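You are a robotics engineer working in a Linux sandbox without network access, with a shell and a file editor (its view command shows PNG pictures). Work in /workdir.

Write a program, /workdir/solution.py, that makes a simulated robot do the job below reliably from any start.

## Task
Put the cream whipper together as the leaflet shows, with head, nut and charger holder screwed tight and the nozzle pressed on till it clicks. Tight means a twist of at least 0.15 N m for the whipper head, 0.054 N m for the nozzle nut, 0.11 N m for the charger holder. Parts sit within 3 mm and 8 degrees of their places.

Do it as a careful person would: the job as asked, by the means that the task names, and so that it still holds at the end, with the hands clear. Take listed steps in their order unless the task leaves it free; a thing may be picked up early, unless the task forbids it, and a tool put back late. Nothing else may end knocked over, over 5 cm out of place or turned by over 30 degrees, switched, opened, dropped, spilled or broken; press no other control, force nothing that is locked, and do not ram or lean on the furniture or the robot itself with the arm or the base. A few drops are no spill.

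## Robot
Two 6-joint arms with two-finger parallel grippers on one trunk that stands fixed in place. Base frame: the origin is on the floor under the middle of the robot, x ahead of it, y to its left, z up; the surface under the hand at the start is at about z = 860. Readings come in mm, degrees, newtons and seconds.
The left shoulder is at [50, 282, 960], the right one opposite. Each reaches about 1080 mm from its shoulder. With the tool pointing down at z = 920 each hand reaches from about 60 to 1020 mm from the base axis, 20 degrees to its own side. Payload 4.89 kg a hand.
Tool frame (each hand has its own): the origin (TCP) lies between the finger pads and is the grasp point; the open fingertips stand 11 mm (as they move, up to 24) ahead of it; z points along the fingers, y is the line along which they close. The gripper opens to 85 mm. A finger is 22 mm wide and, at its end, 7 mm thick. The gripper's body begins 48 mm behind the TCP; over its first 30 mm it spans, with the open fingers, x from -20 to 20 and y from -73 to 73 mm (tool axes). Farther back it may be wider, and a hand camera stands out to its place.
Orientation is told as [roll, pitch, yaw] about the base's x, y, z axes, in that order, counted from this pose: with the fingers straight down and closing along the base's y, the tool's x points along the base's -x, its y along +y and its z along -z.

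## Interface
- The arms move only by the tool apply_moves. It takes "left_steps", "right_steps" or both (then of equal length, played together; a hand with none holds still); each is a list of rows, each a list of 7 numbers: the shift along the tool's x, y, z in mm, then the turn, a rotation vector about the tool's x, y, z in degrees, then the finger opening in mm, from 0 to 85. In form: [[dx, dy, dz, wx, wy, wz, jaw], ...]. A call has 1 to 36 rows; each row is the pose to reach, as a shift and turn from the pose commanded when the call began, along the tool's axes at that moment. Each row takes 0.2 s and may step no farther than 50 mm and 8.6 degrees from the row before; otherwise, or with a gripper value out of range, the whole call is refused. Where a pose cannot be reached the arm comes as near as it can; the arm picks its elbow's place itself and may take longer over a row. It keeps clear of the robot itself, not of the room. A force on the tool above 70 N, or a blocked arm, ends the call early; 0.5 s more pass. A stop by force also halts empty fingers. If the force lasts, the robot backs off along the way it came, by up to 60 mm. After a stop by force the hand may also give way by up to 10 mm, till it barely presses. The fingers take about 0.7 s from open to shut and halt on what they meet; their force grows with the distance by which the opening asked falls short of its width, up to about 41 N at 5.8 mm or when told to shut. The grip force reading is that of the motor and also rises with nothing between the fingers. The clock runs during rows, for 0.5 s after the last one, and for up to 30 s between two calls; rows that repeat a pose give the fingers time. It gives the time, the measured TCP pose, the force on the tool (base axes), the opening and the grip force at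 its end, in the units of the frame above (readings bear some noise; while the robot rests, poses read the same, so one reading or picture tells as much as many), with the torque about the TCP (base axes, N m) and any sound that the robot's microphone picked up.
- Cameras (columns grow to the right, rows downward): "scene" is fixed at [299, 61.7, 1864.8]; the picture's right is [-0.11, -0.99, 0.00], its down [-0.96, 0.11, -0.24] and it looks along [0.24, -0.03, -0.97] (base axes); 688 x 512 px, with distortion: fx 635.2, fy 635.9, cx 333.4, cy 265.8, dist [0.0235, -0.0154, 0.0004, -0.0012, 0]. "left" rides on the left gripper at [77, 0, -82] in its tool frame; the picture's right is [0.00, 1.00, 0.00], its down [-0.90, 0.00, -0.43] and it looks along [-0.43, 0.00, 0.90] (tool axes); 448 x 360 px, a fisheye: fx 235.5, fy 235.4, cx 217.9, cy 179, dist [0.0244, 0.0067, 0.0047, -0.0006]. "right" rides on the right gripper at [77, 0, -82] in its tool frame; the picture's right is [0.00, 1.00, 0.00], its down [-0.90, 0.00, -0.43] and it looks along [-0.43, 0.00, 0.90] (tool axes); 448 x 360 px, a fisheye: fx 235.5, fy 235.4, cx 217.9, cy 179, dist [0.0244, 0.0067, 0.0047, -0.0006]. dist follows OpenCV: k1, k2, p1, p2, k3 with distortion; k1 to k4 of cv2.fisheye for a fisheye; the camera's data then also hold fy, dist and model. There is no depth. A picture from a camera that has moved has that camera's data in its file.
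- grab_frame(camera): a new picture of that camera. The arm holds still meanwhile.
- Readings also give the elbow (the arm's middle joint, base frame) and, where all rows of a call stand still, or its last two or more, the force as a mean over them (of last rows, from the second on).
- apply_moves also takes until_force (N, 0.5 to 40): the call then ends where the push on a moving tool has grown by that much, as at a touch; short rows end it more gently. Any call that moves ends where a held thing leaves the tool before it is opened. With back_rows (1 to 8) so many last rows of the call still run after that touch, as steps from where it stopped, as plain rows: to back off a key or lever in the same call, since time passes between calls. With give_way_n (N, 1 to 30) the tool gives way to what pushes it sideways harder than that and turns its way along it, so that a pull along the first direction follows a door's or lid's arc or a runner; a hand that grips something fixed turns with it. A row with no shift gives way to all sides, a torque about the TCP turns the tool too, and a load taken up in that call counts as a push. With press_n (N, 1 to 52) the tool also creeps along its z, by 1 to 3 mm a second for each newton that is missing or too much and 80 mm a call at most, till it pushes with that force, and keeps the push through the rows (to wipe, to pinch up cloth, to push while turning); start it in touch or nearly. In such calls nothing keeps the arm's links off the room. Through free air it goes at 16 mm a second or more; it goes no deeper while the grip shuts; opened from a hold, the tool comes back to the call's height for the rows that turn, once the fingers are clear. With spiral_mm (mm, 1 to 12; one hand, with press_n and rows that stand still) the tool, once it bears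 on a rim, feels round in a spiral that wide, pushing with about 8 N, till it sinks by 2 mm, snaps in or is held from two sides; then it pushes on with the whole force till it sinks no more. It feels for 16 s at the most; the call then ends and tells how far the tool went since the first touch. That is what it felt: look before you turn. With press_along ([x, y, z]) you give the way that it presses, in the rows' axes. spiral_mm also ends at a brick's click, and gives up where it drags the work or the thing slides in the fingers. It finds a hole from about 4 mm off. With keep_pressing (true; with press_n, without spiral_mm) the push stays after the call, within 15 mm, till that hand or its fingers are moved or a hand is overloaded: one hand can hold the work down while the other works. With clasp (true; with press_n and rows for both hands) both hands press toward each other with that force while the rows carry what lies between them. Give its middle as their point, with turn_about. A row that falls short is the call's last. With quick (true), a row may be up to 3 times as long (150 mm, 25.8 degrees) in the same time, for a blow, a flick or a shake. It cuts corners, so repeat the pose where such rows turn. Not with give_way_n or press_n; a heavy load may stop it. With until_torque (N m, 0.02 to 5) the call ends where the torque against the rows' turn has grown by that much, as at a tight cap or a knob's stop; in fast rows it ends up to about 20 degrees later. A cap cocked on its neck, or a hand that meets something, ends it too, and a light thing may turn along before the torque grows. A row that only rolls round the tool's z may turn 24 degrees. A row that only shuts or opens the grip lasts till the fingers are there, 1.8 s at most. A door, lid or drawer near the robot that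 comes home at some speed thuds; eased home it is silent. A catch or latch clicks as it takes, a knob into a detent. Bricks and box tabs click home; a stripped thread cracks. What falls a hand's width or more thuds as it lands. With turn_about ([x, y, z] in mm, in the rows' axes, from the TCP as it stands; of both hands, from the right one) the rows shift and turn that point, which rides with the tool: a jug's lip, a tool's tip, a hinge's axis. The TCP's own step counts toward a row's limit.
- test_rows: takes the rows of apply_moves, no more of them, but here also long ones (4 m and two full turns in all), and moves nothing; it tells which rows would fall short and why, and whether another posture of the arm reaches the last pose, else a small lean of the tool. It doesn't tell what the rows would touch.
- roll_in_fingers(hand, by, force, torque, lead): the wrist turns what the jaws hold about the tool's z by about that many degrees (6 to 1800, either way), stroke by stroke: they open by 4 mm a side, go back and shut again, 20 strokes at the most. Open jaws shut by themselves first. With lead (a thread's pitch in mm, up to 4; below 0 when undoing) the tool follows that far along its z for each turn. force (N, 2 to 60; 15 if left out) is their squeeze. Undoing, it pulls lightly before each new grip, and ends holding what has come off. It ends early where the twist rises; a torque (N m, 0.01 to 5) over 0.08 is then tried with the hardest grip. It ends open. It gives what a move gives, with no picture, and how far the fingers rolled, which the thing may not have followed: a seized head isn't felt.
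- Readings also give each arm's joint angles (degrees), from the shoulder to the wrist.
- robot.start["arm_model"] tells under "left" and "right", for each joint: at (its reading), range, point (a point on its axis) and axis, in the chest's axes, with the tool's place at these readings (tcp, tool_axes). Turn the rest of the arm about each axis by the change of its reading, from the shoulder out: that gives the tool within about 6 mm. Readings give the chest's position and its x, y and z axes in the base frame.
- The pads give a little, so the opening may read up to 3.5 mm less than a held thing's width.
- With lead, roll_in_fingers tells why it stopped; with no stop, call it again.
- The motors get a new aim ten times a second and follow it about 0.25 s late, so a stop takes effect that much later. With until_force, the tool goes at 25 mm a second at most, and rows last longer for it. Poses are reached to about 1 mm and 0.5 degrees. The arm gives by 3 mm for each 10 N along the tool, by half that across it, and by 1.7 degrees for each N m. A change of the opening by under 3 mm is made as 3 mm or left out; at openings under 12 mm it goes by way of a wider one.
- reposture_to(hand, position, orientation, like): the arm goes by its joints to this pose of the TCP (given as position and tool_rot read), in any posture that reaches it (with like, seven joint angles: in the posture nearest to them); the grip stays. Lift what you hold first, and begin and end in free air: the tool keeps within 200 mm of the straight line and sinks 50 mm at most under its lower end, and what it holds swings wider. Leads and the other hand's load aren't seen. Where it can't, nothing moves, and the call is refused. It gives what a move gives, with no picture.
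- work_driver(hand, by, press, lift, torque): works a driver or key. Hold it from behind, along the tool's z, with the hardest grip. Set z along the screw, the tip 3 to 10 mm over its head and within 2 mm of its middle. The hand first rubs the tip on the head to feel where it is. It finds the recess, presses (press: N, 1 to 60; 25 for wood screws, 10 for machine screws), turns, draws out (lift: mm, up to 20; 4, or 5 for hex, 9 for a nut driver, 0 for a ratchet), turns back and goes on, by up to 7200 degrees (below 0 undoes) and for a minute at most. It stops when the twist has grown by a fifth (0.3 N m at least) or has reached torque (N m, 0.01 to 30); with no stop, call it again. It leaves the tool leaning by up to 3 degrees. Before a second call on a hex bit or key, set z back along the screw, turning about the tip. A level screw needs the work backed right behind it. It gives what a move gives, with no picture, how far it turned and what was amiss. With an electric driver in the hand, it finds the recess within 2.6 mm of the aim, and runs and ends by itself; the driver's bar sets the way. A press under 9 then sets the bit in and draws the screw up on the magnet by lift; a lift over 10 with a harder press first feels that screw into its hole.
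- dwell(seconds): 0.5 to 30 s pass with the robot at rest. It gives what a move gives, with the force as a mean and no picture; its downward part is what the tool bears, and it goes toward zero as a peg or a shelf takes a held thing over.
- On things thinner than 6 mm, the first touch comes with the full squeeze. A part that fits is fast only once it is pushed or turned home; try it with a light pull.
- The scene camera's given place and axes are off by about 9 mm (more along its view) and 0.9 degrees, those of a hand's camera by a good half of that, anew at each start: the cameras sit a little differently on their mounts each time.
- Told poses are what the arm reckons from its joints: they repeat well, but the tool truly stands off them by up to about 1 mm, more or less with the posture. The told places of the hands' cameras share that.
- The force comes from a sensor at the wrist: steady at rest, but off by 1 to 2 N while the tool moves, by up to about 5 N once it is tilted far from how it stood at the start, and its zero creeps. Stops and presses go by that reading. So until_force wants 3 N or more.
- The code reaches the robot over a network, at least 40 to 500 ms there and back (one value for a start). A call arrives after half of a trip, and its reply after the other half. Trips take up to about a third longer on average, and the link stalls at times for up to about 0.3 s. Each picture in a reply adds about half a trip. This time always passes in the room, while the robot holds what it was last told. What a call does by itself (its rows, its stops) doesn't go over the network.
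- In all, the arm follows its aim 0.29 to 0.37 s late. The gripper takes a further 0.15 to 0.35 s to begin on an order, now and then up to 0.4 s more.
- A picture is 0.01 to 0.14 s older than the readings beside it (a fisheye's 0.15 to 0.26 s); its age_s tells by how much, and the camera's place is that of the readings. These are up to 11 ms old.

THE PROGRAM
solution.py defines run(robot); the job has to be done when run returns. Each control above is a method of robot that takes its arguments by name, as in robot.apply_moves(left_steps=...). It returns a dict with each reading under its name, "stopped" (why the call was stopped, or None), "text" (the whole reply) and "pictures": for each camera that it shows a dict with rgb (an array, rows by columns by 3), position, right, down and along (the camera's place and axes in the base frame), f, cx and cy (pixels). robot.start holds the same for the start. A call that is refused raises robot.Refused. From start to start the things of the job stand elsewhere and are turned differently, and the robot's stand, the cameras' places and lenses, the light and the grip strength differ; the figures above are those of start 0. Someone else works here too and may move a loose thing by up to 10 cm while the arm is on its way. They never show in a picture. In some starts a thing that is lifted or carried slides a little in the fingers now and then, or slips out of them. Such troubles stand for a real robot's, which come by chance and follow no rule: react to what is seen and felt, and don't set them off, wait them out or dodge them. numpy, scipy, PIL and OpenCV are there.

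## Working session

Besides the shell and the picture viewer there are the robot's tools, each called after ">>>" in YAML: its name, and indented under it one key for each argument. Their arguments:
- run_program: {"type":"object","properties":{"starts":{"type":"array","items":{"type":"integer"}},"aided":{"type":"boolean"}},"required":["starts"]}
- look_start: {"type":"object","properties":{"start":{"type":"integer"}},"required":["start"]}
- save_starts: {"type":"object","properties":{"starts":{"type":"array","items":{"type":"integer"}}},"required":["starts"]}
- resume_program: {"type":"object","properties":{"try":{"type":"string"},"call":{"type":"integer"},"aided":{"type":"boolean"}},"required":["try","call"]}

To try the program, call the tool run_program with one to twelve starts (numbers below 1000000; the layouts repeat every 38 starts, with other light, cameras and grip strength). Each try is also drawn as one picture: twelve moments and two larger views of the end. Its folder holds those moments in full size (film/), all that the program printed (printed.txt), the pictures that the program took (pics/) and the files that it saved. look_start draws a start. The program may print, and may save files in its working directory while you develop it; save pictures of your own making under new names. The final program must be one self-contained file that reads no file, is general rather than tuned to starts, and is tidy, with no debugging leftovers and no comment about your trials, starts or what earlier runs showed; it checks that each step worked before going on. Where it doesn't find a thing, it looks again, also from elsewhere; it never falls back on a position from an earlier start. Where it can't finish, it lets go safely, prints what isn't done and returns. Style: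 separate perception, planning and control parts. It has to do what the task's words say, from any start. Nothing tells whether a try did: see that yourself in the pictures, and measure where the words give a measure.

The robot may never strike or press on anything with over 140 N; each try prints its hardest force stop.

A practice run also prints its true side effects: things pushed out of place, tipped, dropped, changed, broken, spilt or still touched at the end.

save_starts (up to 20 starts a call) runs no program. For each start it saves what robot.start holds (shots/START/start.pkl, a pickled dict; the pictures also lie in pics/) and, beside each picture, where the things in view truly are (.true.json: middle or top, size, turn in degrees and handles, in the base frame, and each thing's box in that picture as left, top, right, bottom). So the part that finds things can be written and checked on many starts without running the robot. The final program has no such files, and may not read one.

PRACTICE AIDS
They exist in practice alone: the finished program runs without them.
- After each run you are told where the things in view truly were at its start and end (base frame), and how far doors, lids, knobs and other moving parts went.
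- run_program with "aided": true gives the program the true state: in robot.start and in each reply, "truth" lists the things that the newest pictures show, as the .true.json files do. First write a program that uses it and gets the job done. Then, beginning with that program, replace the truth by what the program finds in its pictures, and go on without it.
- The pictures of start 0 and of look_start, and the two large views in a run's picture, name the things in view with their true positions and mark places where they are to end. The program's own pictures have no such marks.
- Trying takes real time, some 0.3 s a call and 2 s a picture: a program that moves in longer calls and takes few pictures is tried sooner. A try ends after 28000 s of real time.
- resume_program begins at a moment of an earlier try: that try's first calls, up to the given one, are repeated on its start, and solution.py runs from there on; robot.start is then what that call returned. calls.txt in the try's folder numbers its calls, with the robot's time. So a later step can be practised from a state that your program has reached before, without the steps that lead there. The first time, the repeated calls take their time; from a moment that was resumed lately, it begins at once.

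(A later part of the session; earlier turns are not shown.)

View /tmp/hidden.png

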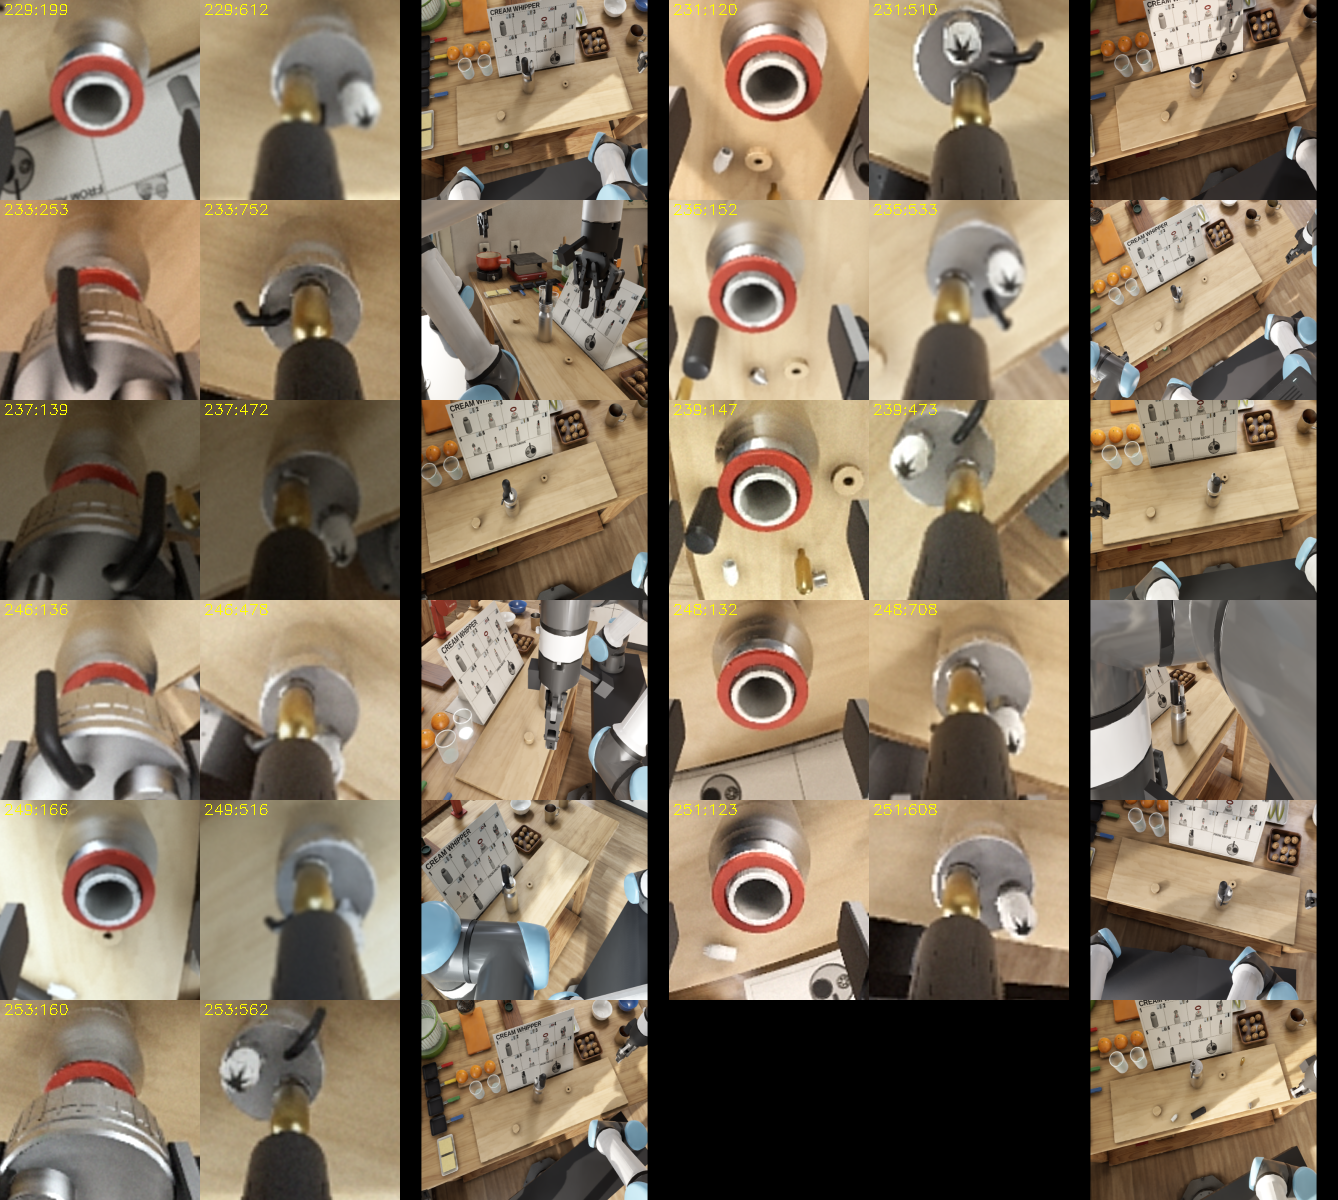

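View /tmp/a.png

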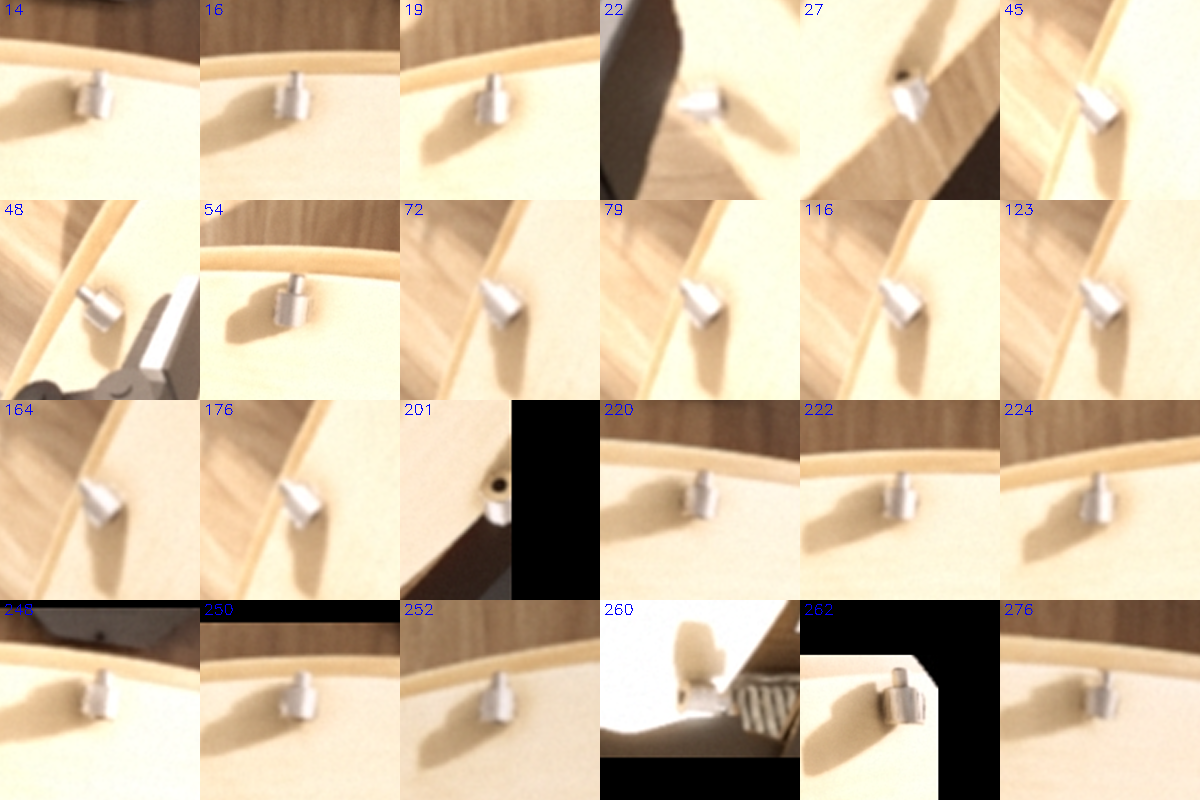

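```bash
cd /workdir; cmp solution.py dev/solution_052.py && echo same; wc -l src/*.py; cat dev/rv.py; ls
```

```text
same
   481 src/a_shapes.py
   154 src/b_view.py
   344 src/c_find.py
    65 src/d_kin.py
   511 src/e_plan.py
   139 src/f_arm.py
   565 src/g_job.py
  2259 total
exec(open('/workdir/dev/off.py').read())
def runviews(run):
    V=pickle.load(open(f'/workdir/runs/{run}/views.pkl','rb')); return {d['n']:d for d in V}
def getview(run,d):
    f=glob.glob(f"/workdir/runs/{run}/pics/*_{d['arm']}.png"); V=[x['n'] for x in runviews(run).values()]
    fs=sorted((x for x in glob.glob(f"/workdir/runs/{run}/pics/*.png") if not x.split('/')[-1].startswith('000')),key=lambda x:int(x.split('/')[-1].split('_')[0]))
    p=fs[V.index(d['n'])]; assert d['arm'] in p
    pic=json.load(open(p[:-4]+'.json')); pic['rgb']=cv2.imread(p)[:,:,::-1].copy()
    v=View(pic,d['mount'],Pose(*d['tool']),d['opening']); v.n=d['n']; return v
def getscene(d):
    s=Scene(Pose(*d['board'])); s.parts={k:Thing(PARTS[k],Pose(*p)) for k,p in d['parts'].items()}; s.fitted=list(d['fitted']); return s
def getload(d): return d['load'] and Thing(PARTS[d['load'][0]],Pose(*d['load'][1:]))
class FakeRobot:
    def __init__(s,n): s.start=pickle.load(open(f'/workdir/shots/{n%38}/start.pkl','rb'))
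def getarms(n=0):
    l=Link(FakeRobot(n)); return [Arm(l,'left'),Arm(l,'right')]
def ps(p): return p and f"{np.round(p.p,1)} yaw{bearing(-p.R[:,0]):.0f} ax{np.round(p.axis,2)}"
def truescene(n,rng=None):
    T=starttruth(n); rng=rng or np.random.default_rng(n); s=Scene(find_board(startviews(n)))
    for k,N in NAMES.items():
        if N not in T: continue
        t=T[N]; p=np.array([*t['centre'][:2],872. if t['centre'][2]-PARTS[k].height/2>866 or k in('nut','nozzle','holder') else 860])
        if k in('nut','nozzle','holder'): s.parts[k]=lying(PARTS[k],p,rng.uniform(0,360))
        elif k=='head': s.parts[k]=Thing(HEAD,upright(p-8*heading(t['yaw']+90),t['yaw']))
        else: s.parts[k]=Thing(PARTS[k],upright(p+Z*18*(k=='gasket')))
    return s

def picview(run,n,mount=np.zeros(6),opening=85):
    p=glob.glob(f'/workdir/runs/{run}/pics/{n:03d}_*t.png')[0]; pic=json.load(open(p[:-4]+'.json')); pic['rgb']=cv2.imread(p)[:,:,::-1].copy()
    v=View(pic,mount,Pose(),opening); v.tool=v.told@CAM.inverse(); v.n=n; return v
dev
pics
runs
shots
solution.py
src
start0
```

```bash
cd /workdir; cat src/c_find.py
```

```text
FAINTLY_SEEN, SEEN, CLEARLY_SEEN = 0.2, 0.3, 0.45


def ramp(values, low, high):
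    return np.clip((values - low) / (high - low), 0, 1)


def tints(rgb):
    """How warm, how lime and how light each pixel is, on a log scale."""
    red, green, blue = cv2.split(np.log(cv2.GaussianBlur(rgb.astype(np.float32), (0, 0), 0.8) + 12))
    return cv2.merge([red - blue, 2 * green - red - blue, (red + green + blue) / 3])


def contrasts(rgb, size=61):
    """By how much the tints of small patches exceed those of their surroundings."""
    own, bars = tints(rgb), [np.ones(shape, np.uint8) for shape in ((size, 1), (1, size))]
    above, below = (np.minimum(*(cv2.morphologyEx(own, kind, bar) for bar in bars))
                    for kind in (cv2.MORPH_TOPHAT, cv2.MORPH_BLACKHAT))
    return np.clip(own - tints(cv2.medianBlur(np.ascontiguousarray(rgb, np.uint8), size)), -below, above)


def colour_maps(rgb):
    """For each colour, how much each pixel looks like it and unlike the wood, from 0 to 1.

    Small parts take on the tint of the light and of the wood, so any contrast with their surroundings counts too.
    """
    (warm, lime, light), (warmer, _, lighter) = cv2.split(tints(rgb)), cv2.split(contrasts(rgb))
    wood = (warm > 0.12) & (lime > 0) & (light > np.median(light)) | (light == light.max())
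    pale = 1 - warm / max(np.median(warm[wood]), 0.12)
    lime, light = lime - np.median(lime[wood]), light - np.median(light[wood])
    white = ramp(pale, 0.1, 0.85) * ramp(light, -0.5, 0.0) * ramp(-lime, -0.02, 0.07)
    steel = ramp(pale, 0.0, 0.7) * ramp(light, -1.2, -0.6) * ramp(-lime, -0.02, 0.07)
    whiter = ramp(-warmer, 0.02, 0.14) * ramp(lighter, -0.5, -0.1)
    unlike = ramp(np.hypot(1.5 * warmer, lighter), 0.08, 0.3)
    return {"red": ramp(-lime, 0.15, 0.45), "gold": ramp(lime, 0.06, 0.22),
            "black": ramp(pale, -0.3, 0.3) * ramp(-light, 0.4, 0.9),
            "white": white, "small white": np.max([white, 0.6 * whiter, 0.25 * unlike], axis=0),
            "steel": steel, "small steel": unlike * (1 + steel) / 2}


def edge_field(tones):
    """Each pixel's edge direction as a doubled angle, about 1 long where the edge is clear."""
    dx, dy = (cv2.Sobel(tones, cv2.CV_32F, *order, scale=1 / 8) for order in ((1, 0), (0, 1)))
    xx, yy, xy = (dx * dx).sum(axis=2), (dy * dy).sum(axis=2), (dx * dy).sum(axis=2)
    return cv2.merge([xx - yy, 2 * xy]) / (xx + yy + 36)[..., None]


def sample(image, pixels):
    return cv2.remap(image, pixels.astype(np.float32), None, cv2.INTER_LINEAR, borderMode=cv2.BORDER_REPLICATE)


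def halo(pixels, width=3.0, count=32):
    """Pixels round the hull of the given ones, and for each the nearest given one."""
    hull = cv2.convexHull(pixels.astype(np.float32))[:, 0]
    hull = np.vstack([hull, hull[:1]])
    way = np.concatenate([[0], np.cumsum(np.linalg.norm(np.diff(hull, axis=0), axis=1))])
    ring = np.column_stack([np.interp(np.linspace(0, way[-1], count, endpoint=False), way, c) for c in hull.T])
    out = unit(np.roll(ring, -1, axis=0) - np.roll(ring, 1, axis=0))[:, ::-1] * [1, -1]
    return ring + width * out, np.linalg.norm(ring[:, None] - pixels, axis=2).argmin(axis=1)


def evidence(view, thing, shifts, others):
    """How well the thing, moved by each shift, agrees with the view, and how much the view counts."""
    points, pixels, normals = view.outline(thing, others)
    face = thing.face[view.sees(thing.face, others)]
    if len(points) < 10 or len(face) < 12:
        return 0.0, 0.0

    def moved(points, pixels):
        rates = np.stack([view.project(points + axis) - view.project(points) for axis in (X, Y, Z)])
        return pixels + np.tensordot(shifts, rates, 1)

    doubled = np.column_stack([normals[:, 0] ** 2 - normals[:, 1] ** 2, 2 * normals[:, 0] * normals[:, 1]])
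    lines = (sample(view.edge_field, moved(points, pixels)) * doubled).sum(axis=2).mean(axis=1)
    weight = (len(face) / len(thing.shape.face)) ** 2 / view.pixel_size(thing.middle) ** 2
    if thing.shape.colour is None:
        return lines, weight
    colour, (around, nearest) = view.colours[thing.shape.colour], halo(pixels)
    inside = sample(colour, moved(face, view.project(face))).mean(axis=1)
    outside = sample(colour, moved(points[nearest], around)).mean(axis=1)
    return 0.65 * lines + 0.35 * (inside - outside) / (1.2 - outside), weight


def match(views, things, reach, others=(), plane=(X, Y)):
    """Slides each guess over a plane; returns (score, thing) for each, the best first."""
    step = max(0.7, 1.4 * min(view.pixel_size(things[0].middle) for view in views))
    ticks = step * np.arange(-np.ceil(reach / step), np.ceil(reach / step) + 1)
    shifts = np.array(list(itertools.product(ticks, repeat=len(plane)))) @ np.array(plane)
    results = []
    for thing in things:
        found = [evidence(view, thing, shifts, others) for view in views]
        scores = sum(score * weight for score, weight in found) / (sum(weight for _, weight in found) + 0.1)
        results.append((float(np.max(scores)), thing.shifted(shifts[np.argmax(scores)])))
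    return sorted(results, key=lambda result: -result[0])


def colour_spots(views, guesses, grid, others, count):
    """(score, place) where on a level grid the colour of a part, guessed at the origin, shows best."""
    cell = np.linalg.norm(grid[0, 1] - grid[0, 0])
    face = np.vstack([guess.face for guess in guesses])
    points, total, weights = grid + Z * face[:, 2].mean(), 0.0, 0.0
    for view in views:
        pixels = view.project(points)
        weight = sample(view.free_pixels(others), pixels) * view.in_picture(pixels)
        weight *= (view.focal[0] / np.linalg.norm(points - view.camera.p, axis=2)) ** 2
        total += weight * np.log(sample(view.colours[guesses[0].shape.colour], pixels) + 0.1)
        weights += weight
    shown = np.exp((total + 0.05 * np.log(0.1)) / (weights + 0.05)).astype(np.float32) - 0.1
    radii = np.hypot(face[:, 0], face[:, 1]) / cell
    size = 2 * int(max(radii.max(), guesses[0].shape.radius / cell)) + 5
    offsets = np.mgrid[-size:size + 1, -size:size + 1]
    rings = np.hypot(*offsets)
    kernel = (np.exp(-(rings[..., None] - radii) ** 2) / (radii + 1)).sum(axis=2)
    strokes = [(np.abs(np.tensordot(heading(angle)[:2], offsets, 1)) < 0.6) & (rings < 0.7 * size)
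               for angle in range(0, 180, 15)]
    ground = np.max([cv2.morphologyEx(shown, cv2.MORPH_OPEN, stroke.astype(np.uint8)) for stroke in strokes], axis=0)
    score = cv2.filter2D((shown - ground) / (1.2 - ground), -1, kernel / kernel.sum())
    peaks = (score == cv2.dilate(score, np.ones((size // 2,) * 2, np.uint8))) & (score > 0.02)
    return sorted(zip(score[peaks], grid[peaks]), key=lambda spot: -spot[0])[:count]


def level_grid(frame, half, step=2.5):
    a, b = (np.arange(-h, h + 1, step) for h in half)
    return frame.to_world(np.stack(np.meshgrid(a, b, [0.0]), axis=-1)[:, :, 0])


def find_board(views):
    """The board's pose, told by the gasket on its post and by the board's edges, or None."""
    grid = level_grid(Pose([520, 0, BOARD_TOP + POST.height]), (320, 560))
    results = [(0.9, None)]
    for view in views:
        for _, spot in colour_spots([view], [Thing(GASKET, Pose())], grid, (), 3):
            score, gasket = match([view], [Thing(GASKET, Pose(spot))], 8)[0]
            if score > SEEN:
                boards = [Thing(BOARD, upright(gasket.pose.at_height(BOARD_TOP).p, yaw) @ Pose(-POST_AT))
                          for yaw in np.arange(-30, 30.1, 0.75)]
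                lines, board = match(views, boards, 8)[0]
                results.append((score + 2 * lines, board.pose))
    return best_of(results)[1]


def attitudes(shape):
    """Lists of guesses at the origin, one list for each way in which the part can rest, the likeliest first."""
    standing = [Thing(shape, upright([0, 0, 0], yaw)) for yaw in range(0, 360, 15 if shape.name == "head" else 360)]
    yield standing
    if shape is GASKET:
        yield [standing[0].shifted(Z * POST.height)]
    if shape.name in ROLLING:
        yield [lying(shape, np.zeros(3), azimuth) for azimuth in range(0, 360, 12)]
    if shape.name in FLAT_TOPPED:
        yield [Thing(shape, along(Z * shape.skin[:, 2].max(), -Z))]


def polish(views, thing, others):
    """(score, thing) of the best fit of a thing that is known to within about 2 mm."""
    if thing.shape is HEAD and not thing.standing:
        thing = match(views, [thing.spun(angle) for angle in range(0, 360, 10)], 0, others)[0][1]
    freedoms = [slide(X, 4), slide(Y, 4), slide(Z, 0.3)] + [swing(Z, 8)] * thing.has_heading
    (fit,), _, _ = refine(views, [thing], freedoms, others, spans=(3, 2, 1.5, 1.5))
    return match(views, [fit], 0, others)[0][0], Thing(thing.shape, fit.pose.at_height(thing.pose.p[2]))


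def best_of(results):
    return max(results, key=lambda result: result[0], default=(0.0, None))


def track(views, thing, others, reach):
    """(score, thing) for a thing that may have shifted a little since it was last seen."""
    angles = (-16, -8, -4, 0, 4, 8, 16) if thing.has_heading else (0,)
    guesses = [Thing(thing.shape, thing.pose.turned(Z * angle, thing.middle)) for angle in angles]
    return polish(views, match(views, guesses, reach, others)[0][1], others)


def recognise(views, guesses, spot, floors, others):
    """(score, thing) for the best of the guesses, set down near a spot on one of the floors."""
    placed = [guess.shifted([*spot[:2], floor]) for guess in guesses for floor in floors]
    ranked = match(views, placed, max(9, 0.3 * guesses[0].shape.height * (not guesses[0].standing)), others)
    turned_round = [result for result in ranked if result[1].pose.axis @ ranked[0][1].pose.axis < -0.9]
    return best_of(track(views, thing, others, 3) for _, thing in ranked[:2] + turned_round[:1])


def identify(views, thing, scene):
    """(score, thing) for a loose part near where it was, however it rests now.

    A lying nut's body can pass for a standing nut, so that has to show a little better.
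    """
    floors, others = scene.floors(thing.middle), scene.others(thing.shape.name)
    results = [recognise(views, guesses, thing.middle, floors, others) for guesses in attitudes(thing.shape)]
    return max(results, key=lambda result: result[0] - 0.05 * (thing.shape is NUT and result[1].standing))


def search(views, ways, scene, others, height=None):
    """(score, thing) for a part resting in one of these ways anywhere on and round the board, or at that height.

    The leaflet's drawings are left out, and places where a close look has found nothing rank lower.
    """
    grid = level_grid((scene.board @ Pose([-20, 0, 0])).at_height(height or BOARD_TOP), (175, 450))
    results = []
    for guesses in ways:
        found = [(shown, spot) for shown, spot in colour_spots(views, guesses, grid, others, 12)
                 if scene.board.to_local(spot)[0] < BOARD_HALF[0] + 12][:4]
        for shown, spot in found:
            if shown > 0.3 * found[0][0]:
                score, thing = recognise(views, guesses, spot, [height] if height else scene.floors(spot), others)
                results.append((score + 0.3 * shown, thing))

    def rank(result):
        score, thing = result
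        return score - 0.1 * sum(lead.shape is thing.shape and flat_distance(lead.middle, thing.middle) < 20
                                 for lead in scene.false_leads)

    return max(results, key=rank, default=(0.0, None))


def search_head(views, scene, name):
    """(score, thing) for a part that has come to rest on the whipper's head, beside its seat."""
    others, deck = scene.others(name), scene.parts["head"].pose.p + Z * HEAD_DECK
    results = [track(views, lead, others, 3) for guesses in attitudes(PARTS[name])
               for _, lead in match(views, [guess.shifted(deck) for guess in guesses], HEAD.radius, others)[:3]]
    return best_of(result for result in results if flat_distance(result[1].middle, scene.home(name).middle) > 8)


def find_fixtures(views, scene):
    """The post, told by the gasket while that lies on it, and the wooden ring."""
    post, ring = scene.fixtures
    gasket = scene.parts.get("gasket", post)
    if flat_distance(gasket.pose.p, post.pose.p) < 25:
        post = Thing(POST, gasket.pose.at_height(BOARD_TOP))
    score, seen = track(views, ring, scene.others("ring"), 18)
    return [post, seen if score > SEEN else ring]


def find_bottle(views, scene):
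    """(score, thing) for the bare bottle anywhere on the board; it has no colour of its own, only its outline."""
    guesses = [Thing(BOTTLE, upright(spot)) for spot in level_grid(scene.board, (100, 380), 40).reshape(-1, 3)]
    return best_of(track(views, guess, [], 6) for _, guess in match(views, guesses, 20)[:3])


def find_whipper(views, scene):
    """(score, thing) for the part that marks the whipper, wherever that now stands.

    Where that part shows poorly, it counts in its favour if the parts on it, or the bottle round the tube,
    show where they belong.
    """
    landmark, covers = scene.landmark, scene.on_landmark
    witnesses = covers + [scene.parts["bottle"]] * (landmark.shape is TUBE)

    def moved(things, pose):
        return [thing.seen_from(landmark.pose).carried_by(pose) for thing in things]

    def look_near(pose, reach):
        score, seen = track(views, Thing(landmark.shape, pose), moved(covers, pose), reach)
        support = match(views, moved(witnesses, seen.pose), 1.5)[0][0] if witnesses and score < CLEARLY_SEEN else 0
        return score + 0.3 * support, seen

    near = look_near(landmark.pose, 6)
    if near[0] >= CLEARLY_SEEN:
        return near
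    if landmark.shape is BOTTLE:
        _, lead = find_bottle(views, scene)
    else:
        _, lead = search(views, [next(attitudes(joined(landmark, covers)))], scene, [], landmark.pose.p[2])
    far = best_of(look_near(thing.pose, 6) for thing in (lead, look_near(landmark.pose, 30)[1]) if thing is not None)
    return far if far[0] > max(near[0], SEEN) + 0.05 else near


def gauge(views, thing, others, rise):
    """(score, thing) for a part near its seat that may sit too high, off centre or askew."""
    guesses = [thing.shifted(Z * height) for height in np.arange(0, rise, 1.5)]
    freedoms = [slide(X, 3), slide(Y, 3), slide(Z, 3), swing(X, 2), swing(Y, 2)]
    fits = [refine(views, [guess], freedoms + [swing(Z, 8)] * (thing.shape is HEAD), others)[0][0]
            for _, guess in match(views, guesses, 3, others)[:2]]
    return match(views, fits, 0, others)[0]


def find_held_ring(view, load):
    """The gasket in the tool's frame: as it was taken, unless the view shows that it has slid or drooped."""
    ring, (sideways, closing, _) = load.carried_by(view.tool), view.tool.R.T
    pinch = ring.middle + closing * GRIPS["gasket"].off_centre
    guesses = [Thing(GASKET, ring.pose.turned(sideways * droop, pinch).turned(closing * twist, pinch))
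               for droop in range(-80, 1, 8) for twist in range(-32, 33, 8)]
    freedoms = [slide(X, 3), slide(Y, 3), swing(X, 3), swing(Y, 3)]
    fits = [refine([view], [guess], freedoms)[0][0] for _, guess in match([view], guesses, 12)[:3]]
    score, seen = match([view], fits, 0)[0]
    slid = np.linalg.norm(seen.middle - ring.middle) > 1.5 or seen.pose.axis @ ring.pose.axis < np.cos(np.radians(6))
    return seen.seen_from(view.tool) if slid and score > SEEN else load


def shows_tube(views, scene):
    """Whether the bottle shows the tube's collar rather than its own bare lip; in shade both look grey."""
    collar, lip = (match(views, [Thing(rim, part.pose.shifted(Z * part.shape.height))], 1)[0][0]
                   for rim, part in ((COLLAR, scene.parts["tube"]), (LIP, scene.parts["bottle"])))
    return collar > 0.65 * lip


def find_newest(views, scene):
    """The part fitted last as the views show it, or None if they rather show the whipper without it."""
    *earlier, previous, newest = (scene.parts[name] for name in scene.fitted)
    name = newest.shape.name
    around = [thing for thing in earlier + [previous] if thing.shape.name not in COVERED_BY.get(name, ())]
    score, seen = gauge(views, newest, around, min(SEATS[name].entry, 14))
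    if newest.shape is TUBE:
        return seen if shows_tube(views, scene) else None
    stacked = flat_distance(newest.pose.p, previous.pose.p) < 10
    return seen if score > max(SEEN, track(views, previous, earlier, 3)[0] - 0.08 if stacked else 0) else None


def round_marks(scene):
    """Rings at known heights on which a camera can be calibrated, the best first."""
    post, ring = scene.fixtures
    return [Thing(MOUTH, scene.parts["bottle"].pose.shifted(Z * BOTTLE.height)),
            Thing(GASKET, post.pose.shifted(Z * POST.height)), ring]


def calibrate(views, mark):
    """Finds how a hand's camera truly sits from views of a round mark from all sides.

    Returns that mount, the mark, and the share of its outline that lies on edges.
    """
    fits = [[match([view], [mark.shifted(unit(view.camera.p - mark.middle) * nearer)], 26)[0] for view in views]
            for nearer in range(-24, 25, 4)]
    best = max(fits, key=lambda fit: sum(score for score, _ in fit))
    seen = [view.camera.to_local(thing.pose.p) for view, (_, thing) in zip(views, best)]

    def misses(values):
        for view in views:
            view.set_mount(values[:6])
        true = mark.pose.p + [*values[6:], 0]
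        return np.concatenate([view.camera.to_local(true) - point for view, point in zip(views, seen)]
                              + [values[:6] / MOUNT_DOUBT / 2])

    values = least_squares(misses, np.zeros(8), loss="soft_l1").x
    (mark,), (share,), mount = refine(views, [mark.shifted([*values[6:], 0])], [slide(X, 5), slide(Y, 5)],
                                      spans=(3, 2, 2, 1.5, 1.5), mount=values[:6])
    return mount, mark, share


def adjust_mount(views, mount, scene):
    """Refines a mount, its lean above all, on the round parts that show sharp edges."""
    things = round_marks(scene)[:1] + [scene.parts[name] for name in ("gasket", "tube") if name in scene.parts]
    others = [scene.parts[name] for name in ("head", "holder", "charger") if name in scene.parts]
    return refine(views, things, [slide(X, 5), slide(Y, 5)], others, mount=mount)[2]
```

```bash
cd /workdir; cat runs/052_start262/printed.txt | head -40; ls runs/052_start262/pics/*.png | xargs -n1 basename | tr '\n' ' '; echo; sed -n 1,260p src/g_job.py; nproc
```

```text
nut: the nut is no longer where it was
nut: the nut is not on the whipper
nut: the nut is no longer where it was
nut: the nut is not on the whipper
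nut: the nut is no longer where it was
nut: the nut is not on the whipper
nut: the nut is not on the whipper
nut: the nut is not on the whipper
nut: the nut is no longer where it was
nut: the nut is not on the whipper
nut: the nut is not on the whipper
nut: the nut is not on the whipper
Stopped: the nut could not be fitted. Not fitted: nut, nozzle, charger, holder.
000_left.png 000_right.png 000_scene.png 001_left.png 002_right.png 006_left.png 008_left.png 010_left.png 014_right.png 016_right.png 019_right.png 022_right.png 024_right.png 027_right.png 031_left.png 034_left.png 037_left.png 043_right.png 045_right.png 048_right.png 050_right.png 054_right.png 062_right.png 072_right.png 075_right.png 077_right.png 079_right.png 082_right.png 084_right.png 088_right.png 096_right.png 116_right.png 118_right.png 120_right.png 123_right.png 125_right.png 127_right.png 130_right.png 137_right.png 164_right.png 166_right.png 173_right.png 176_right.png 201_right.png 204_right.png 206_right.png 211_left.png 213_left.png 215_left.png 220_right.png 222_right.png 224_right.png 226_right.png 229_right.png 239_left.png 241_left.png 244_left.png 248_right.png 250_right.png 252_right.png 256_right.png 258_right.png 260_right.png 262_right.png 264_right.png 269_left.png 271_left.png 273_left.png 276_right.png 278_right.png 280_right.png 283_right.png 285_right.png 294_left.png 296_left.png 298_left.png 303_right.png 305_right.png 307_right.png 310_right.png 312_right.png 314_right.png 317_right.png 319_right.png 321_right.png 326_left.png 328_left.png 331_left.png 335_right.png 337_right.png 340_right.png 342_right.png 344_right.png 354_left.png 356_left.png 358_left.png 362_right.png 364_right.png 366_right.png 369_right.png 371_right.png 374_right.png 376_right.png 385_left.png 387_left.png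 389_left.png 393_right.png 395_right.png 398_right.png 401_right.png 403_right.png 412_left.png 415_left.png 417_left.png 421_right.png 423_right.png 425_right.png 428_right.png 430_right.png 433_right.png 435_right.png 440_left.png 442_left.png 444_left.png 447_right.png 449_right.png 451_right.png 453_right.png 456_right.png 466_left.png 468_left.png 470_left.png 474_right.png 476_right.png 478_right.png 482_right.png 484_right.png 486_right.png 488_right.png 497_left.png 499_left.png 502_left.png 506_right.png 508_right.png 510_right.png 514_right.png 516_right.png 

class Cell:
    """Both arms at the table: gets them about and keeps the scene up to date by looking."""

    STATIONS = (330, 200, 65)

    def __init__(self, robot):
        self.link = Link(robot)
        self.arms = [Arm(self.link, "left"), Arm(self.link, "right")]
        self.scene, self.steadying = None, None

    def park(self, arm):
        place = parking(arm)
        if np.linalg.norm(arm.aim.p - place.p) > 20:
            arm.move(*([place] if self.scene is None else route(arm, self.scene, place)))

    def go(self, arm, goal):
        for other in self.arms:
            if other is not arm and self.steadying is None:
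                self.park(other)
        arm.move(*route(arm, self.scene, goal), stride=45 if arm.load is None else 28)

    def other(self, arm):
        return self.arms[arm is self.arms[0]]

    def carry(self, arm, goal):
        """Brings a held part low across the board, then up and over the whipper."""
        for pose in (plan_ascent(arm, self.scene, goal), goal):
            if pose is not None:
                self.go(arm, pose)

    def preshape(self, arm, opening):
        """Sets the empty jaws, higher up if they would meet something here."""
        if abs(arm.opening - opening) > 2:
            pose = headroom(arm, self.scene, opening)
            if pose.p[2] > arm.aim.p[2]:
                arm.move(pose)
            arm.set_jaw(opening)

    def steady(self, plan):
        """Holds the bottle from the side."""
        arm = plan.arm
        self.preshape(arm, 85)
        self.go(arm, plan.release)
        self.steadying, self.scene.steadying_arm = plan, [arm_skin(arm, plan.grasp, 2 * BOTTLE.radius)]
        if arm.feel(plan.release, plan.grasp.p - plan.release.p, force=8, pace=5):
            raise Setback("the fingers met something on the way to the bottle")
        if abs(arm.set_jaw(0) - 2 * BOTTLE.radius) > 4:
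            raise Setback("the jaws did not close on the bottle")

    def release_bottle(self):
        plan = self.steadying
        if plan is not None:
            with contextlib.suppress(Setback):
                self.park(self.other(plan.arm))
            self.steadying, self.scene.steadying_arm = None, []
            plan.arm.set_jaw(85)
            plan.arm.move(plan.release, stride=15)

    def make_room(self, name):
        """Lifts the whipper just off the board and sets it a little aside, so that a hand gets at a part."""
        plan, step = plan_clearing(self.arms, self.scene, name)
        self.steady(plan)
        arm, raised = plan.arm, plan.grasp.shifted(Z * 5)
        with contextlib.suppress(Blocked):
            arm.move(raised, raised.shifted(step), stride=3)
        arm.feel(arm.aim, -Z * (arm.aim.p[2] - plan.grasp.p[2]))
        step = (arm.pose.p - plan.grasp.p) * [1, 1, 0]
        self.scene.move_whipper(self.scene.landmark.shifted(step))
        self.steadying = plan.shifted(step)
        self.release_bottle()

    def views_from(self, arm, poses):
        views = []
        for pose in poses:
            self.go(arm, pose)
            views.append(arm.view())
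        return views

    def find_table(self):
        """Finds the board from where the hands are, else from other places high above the table."""
        for x, y in [(None, None), (480, 260), (380, 300), (600, 220)]:
            if x is not None:
                for arm in self.arms:
                    arm.move(tool_pose([x, arm.side * y, 1210]))
            board = find_board([arm.view() for arm in self.arms])
            if board is not None:
                self.scene = Scene(board)
                return
        raise Impasse("the board with the gasket on its post is not to be seen")

    def sweep(self, arm, across=-25):
        """Views of the arm's own half of the board."""
        board, height = self.scene.board, self.scene.top + 65 - BOARD_TOP
        poses = [tool_pose(board.to_world([across, arm.side * y, height]), board.yaw) for y in self.STATIONS]
        return self.views_from(arm, [pose for pose in poses if arm.reaches(pose)])

    def set_up(self):
        """Finds the bottle, learns how both cameras sit, and finds the parts."""
        scene = self.scene
        for across in (-25, 15, -60):
            views = {arm: self.sweep(arm, across) for arm in self.arms}
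            score, scene.parts["bottle"] = best_of(find_bottle(views[arm], scene) for arm in self.arms)
            if score > SEEN and all(self.learn_mount(arm, views[arm]) for arm in self.arms[::-1]):
                break
        else:
            raise Impasse("the bottle is not to be seen")
        every_view = [view for arm in self.arms for view in views[arm]]
        self.update(every_view)
        for arm in self.arms:
            arm.mount = adjust_mount(views[arm], arm.mount, scene)
        scene.fixtures = find_fixtures(every_view, scene)

    def learn_mount(self, arm, views):
        """Calibrates a camera over a round mark and adds the views taken for it; False if the bottle isn't there."""
        mark, poses = plan_calibration(arm, round_marks(self.scene))
        close = self.views_from(arm, poses)
        mount, mark, share = calibrate(close, mark)
        if share < (CLEARLY_SEEN if mark.shape is RING else 0.55):
            return mark.shape is not MOUTH
        if mark.shape is MOUTH:
            self.scene.parts["bottle"] = Thing(BOTTLE, mark.pose.at_height(BOARD_TOP))
        arm.mount = mount
        views += close
        for view in views:
            view.set_mount(mount)
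        return True

    def update(self, views):
        """Brings the scene in line with views of the whole board; returns how well each loose part shows."""
        scene, scores = self.scene, {}
        score, landmark = find_whipper(views, scene)
        if score > SEEN:
            scene.move_whipper(landmark)
        known = scene.fixtures + [scene.parts[name] for name in scene.fitted]
        for name, shape in PARTS.items():
            if name not in scene.fitted:
                scores[name], thing = search(views, attitudes(shape), scene, known)
                scene.parts.pop(name, None)
                if scores[name] > SEEN:
                    scene.parts[name] = thing
                    known.append(thing)
        return scores

    def survey(self, across):
        return self.update([view for arm in self.arms for view in self.sweep(arm, across)])

    def look_at_part(self, arm, name):
        """Measures a loose part close up."""
        scene, thing = self.scene, self.scene.parts[name]
        views = self.views_from(arm, viewpoints(arm, scene, thing, 2 if thing.standing else 3))
        score, seen = identify(views, thing, scene)
        if score < SEEN:
            scene.false_leads.append(thing)
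            raise Lost(f"the {name} is no longer where it was")
        scene.parts[name] = seen

    def look_at_whipper(self, arm):
        """Measures the whipper close up; returns the views."""
        scene = self.scene
        for _ in range(3):
            before = scene.landmark
            views = self.views_from(arm, viewpoints(arm, scene, before, 2))
            score, seen = find_whipper(views, scene)
            if score < SEEN:
                break
            scene.move_whipper(seen)
            if flat_distance(seen.pose.p, before.pose.p) < 12:
                return views
        raise Lost("the whipper is no longer where it was")

    def look_on_head(self, arm, name, least):
        """Enters a loose part as resting on the whipper's head if it shows that well there."""
        self.preshape(arm, 70)
        score, seen = search_head(self.look_at_whipper(arm), self.scene, name)
        if score > least:
            self.scene.parts[name] = seen

    def whipper_has_moved(self, arm, view):
        """Whether one view past the held part shows the whipper off its place."""
        landmark, covers = self.scene.landmark, self.scene.on_landmark + [arm.load.carried_by(arm.pose)]
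        if view.sees(landmark.face, covers).mean() < 0.4:
            return False
        score, seen = track([view], landmark, covers, 5)
        return score < SEEN or flat_distance(seen.pose.p, landmark.pose.p) > 2.5


class Job:
    """Fits the parts one by one, checks each, and tries again where a step goes wrong."""

    TRIES = 12
    MOST_SLIDE = 7.0

    def __init__(self, cell):
        self.cell, self.scene, self.arm = cell, cell.scene, cell.arms[0]
        self.on_seat, self.way_back = False, None

    def bring_in(self):
        """Takes parts that lie at the board's very edge further in, before a jolt rolls them off."""
        for name in at_the_edge(self.scene):
            try:
                self.handle(name)
            except Setback as setback:
                print(f"{name}: {setback}")
            self.free_hands()

    def fit(self, name, on_seat=False):
        self.on_seat, lost = on_seat, False
        for attempt in range(self.TRIES):
            try:
                if lost or not (self.on_seat or name in self.scene.parts):
                    self.look_for(name, attempt)
                if not self.on_seat and name in self.scene.parts:
                    if attempt:
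                        self.check_part_beneath()
                    self.fetch(name)
                    self.insert(name)
                    self.secure(name)
                elif name == "gasket" and (lost or on_seat):
                    self.square_up()
                self.finish(name)
                return
            except Setback as setback:
                print(f"{name}: {setback}")
                lost = isinstance(setback, Lost) or (attempt > 1 and not self.on_seat)
                self.free_hands()
        raise Impasse(f"the {name} could not be fitted")

    def look_for(self, name, attempt):
        """Looks the table over; a part that doesn't show clearly is sought on its seat and on the head by turns."""
        score = self.cell.survey((-60, -25, 15)[attempt % 3]).get(name, 0)
        if score < CLEARLY_SEEN and not self.on_seat:
            self.on_seat = attempt % 2 == 1
            if not self.on_seat and SEATS[name].base == "head":
                self.cell.look_on_head(self.arm, name, max(score, SEEN))

    def check_part_beneath(self):
        """Sees to it that the part fitted last, if it only lies in its seat, has not been knocked out of it."""
        if self.scene.fitted[-1] in LAID_IN:
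            self.fit(self.scene.fitted[-1], on_seat=True)
            self.on_seat = False

    def fetch(self, name):
        for _ in range(6):
            try:
                if self.handle(name):
                    return
            except Cornered:
                self.cell.make_room(name)
        raise Setback(f"the {name} does not come to stand")

    def handle(self, name):
        """Takes a loose part; True if it is now held ready for its seat, False if it was set down again."""
        cell, plan = self.cell, plan_handling(self.cell.arms, self.scene, name)
        arm = self.arm = plan.arm
        cell.preshape(arm, 70)
        if plan.release is None:
            cell.look_at_whipper(arm)
        cell.look_at_part(arm, name)
        plan = plan_handling([arm], self.scene, name)
2
```

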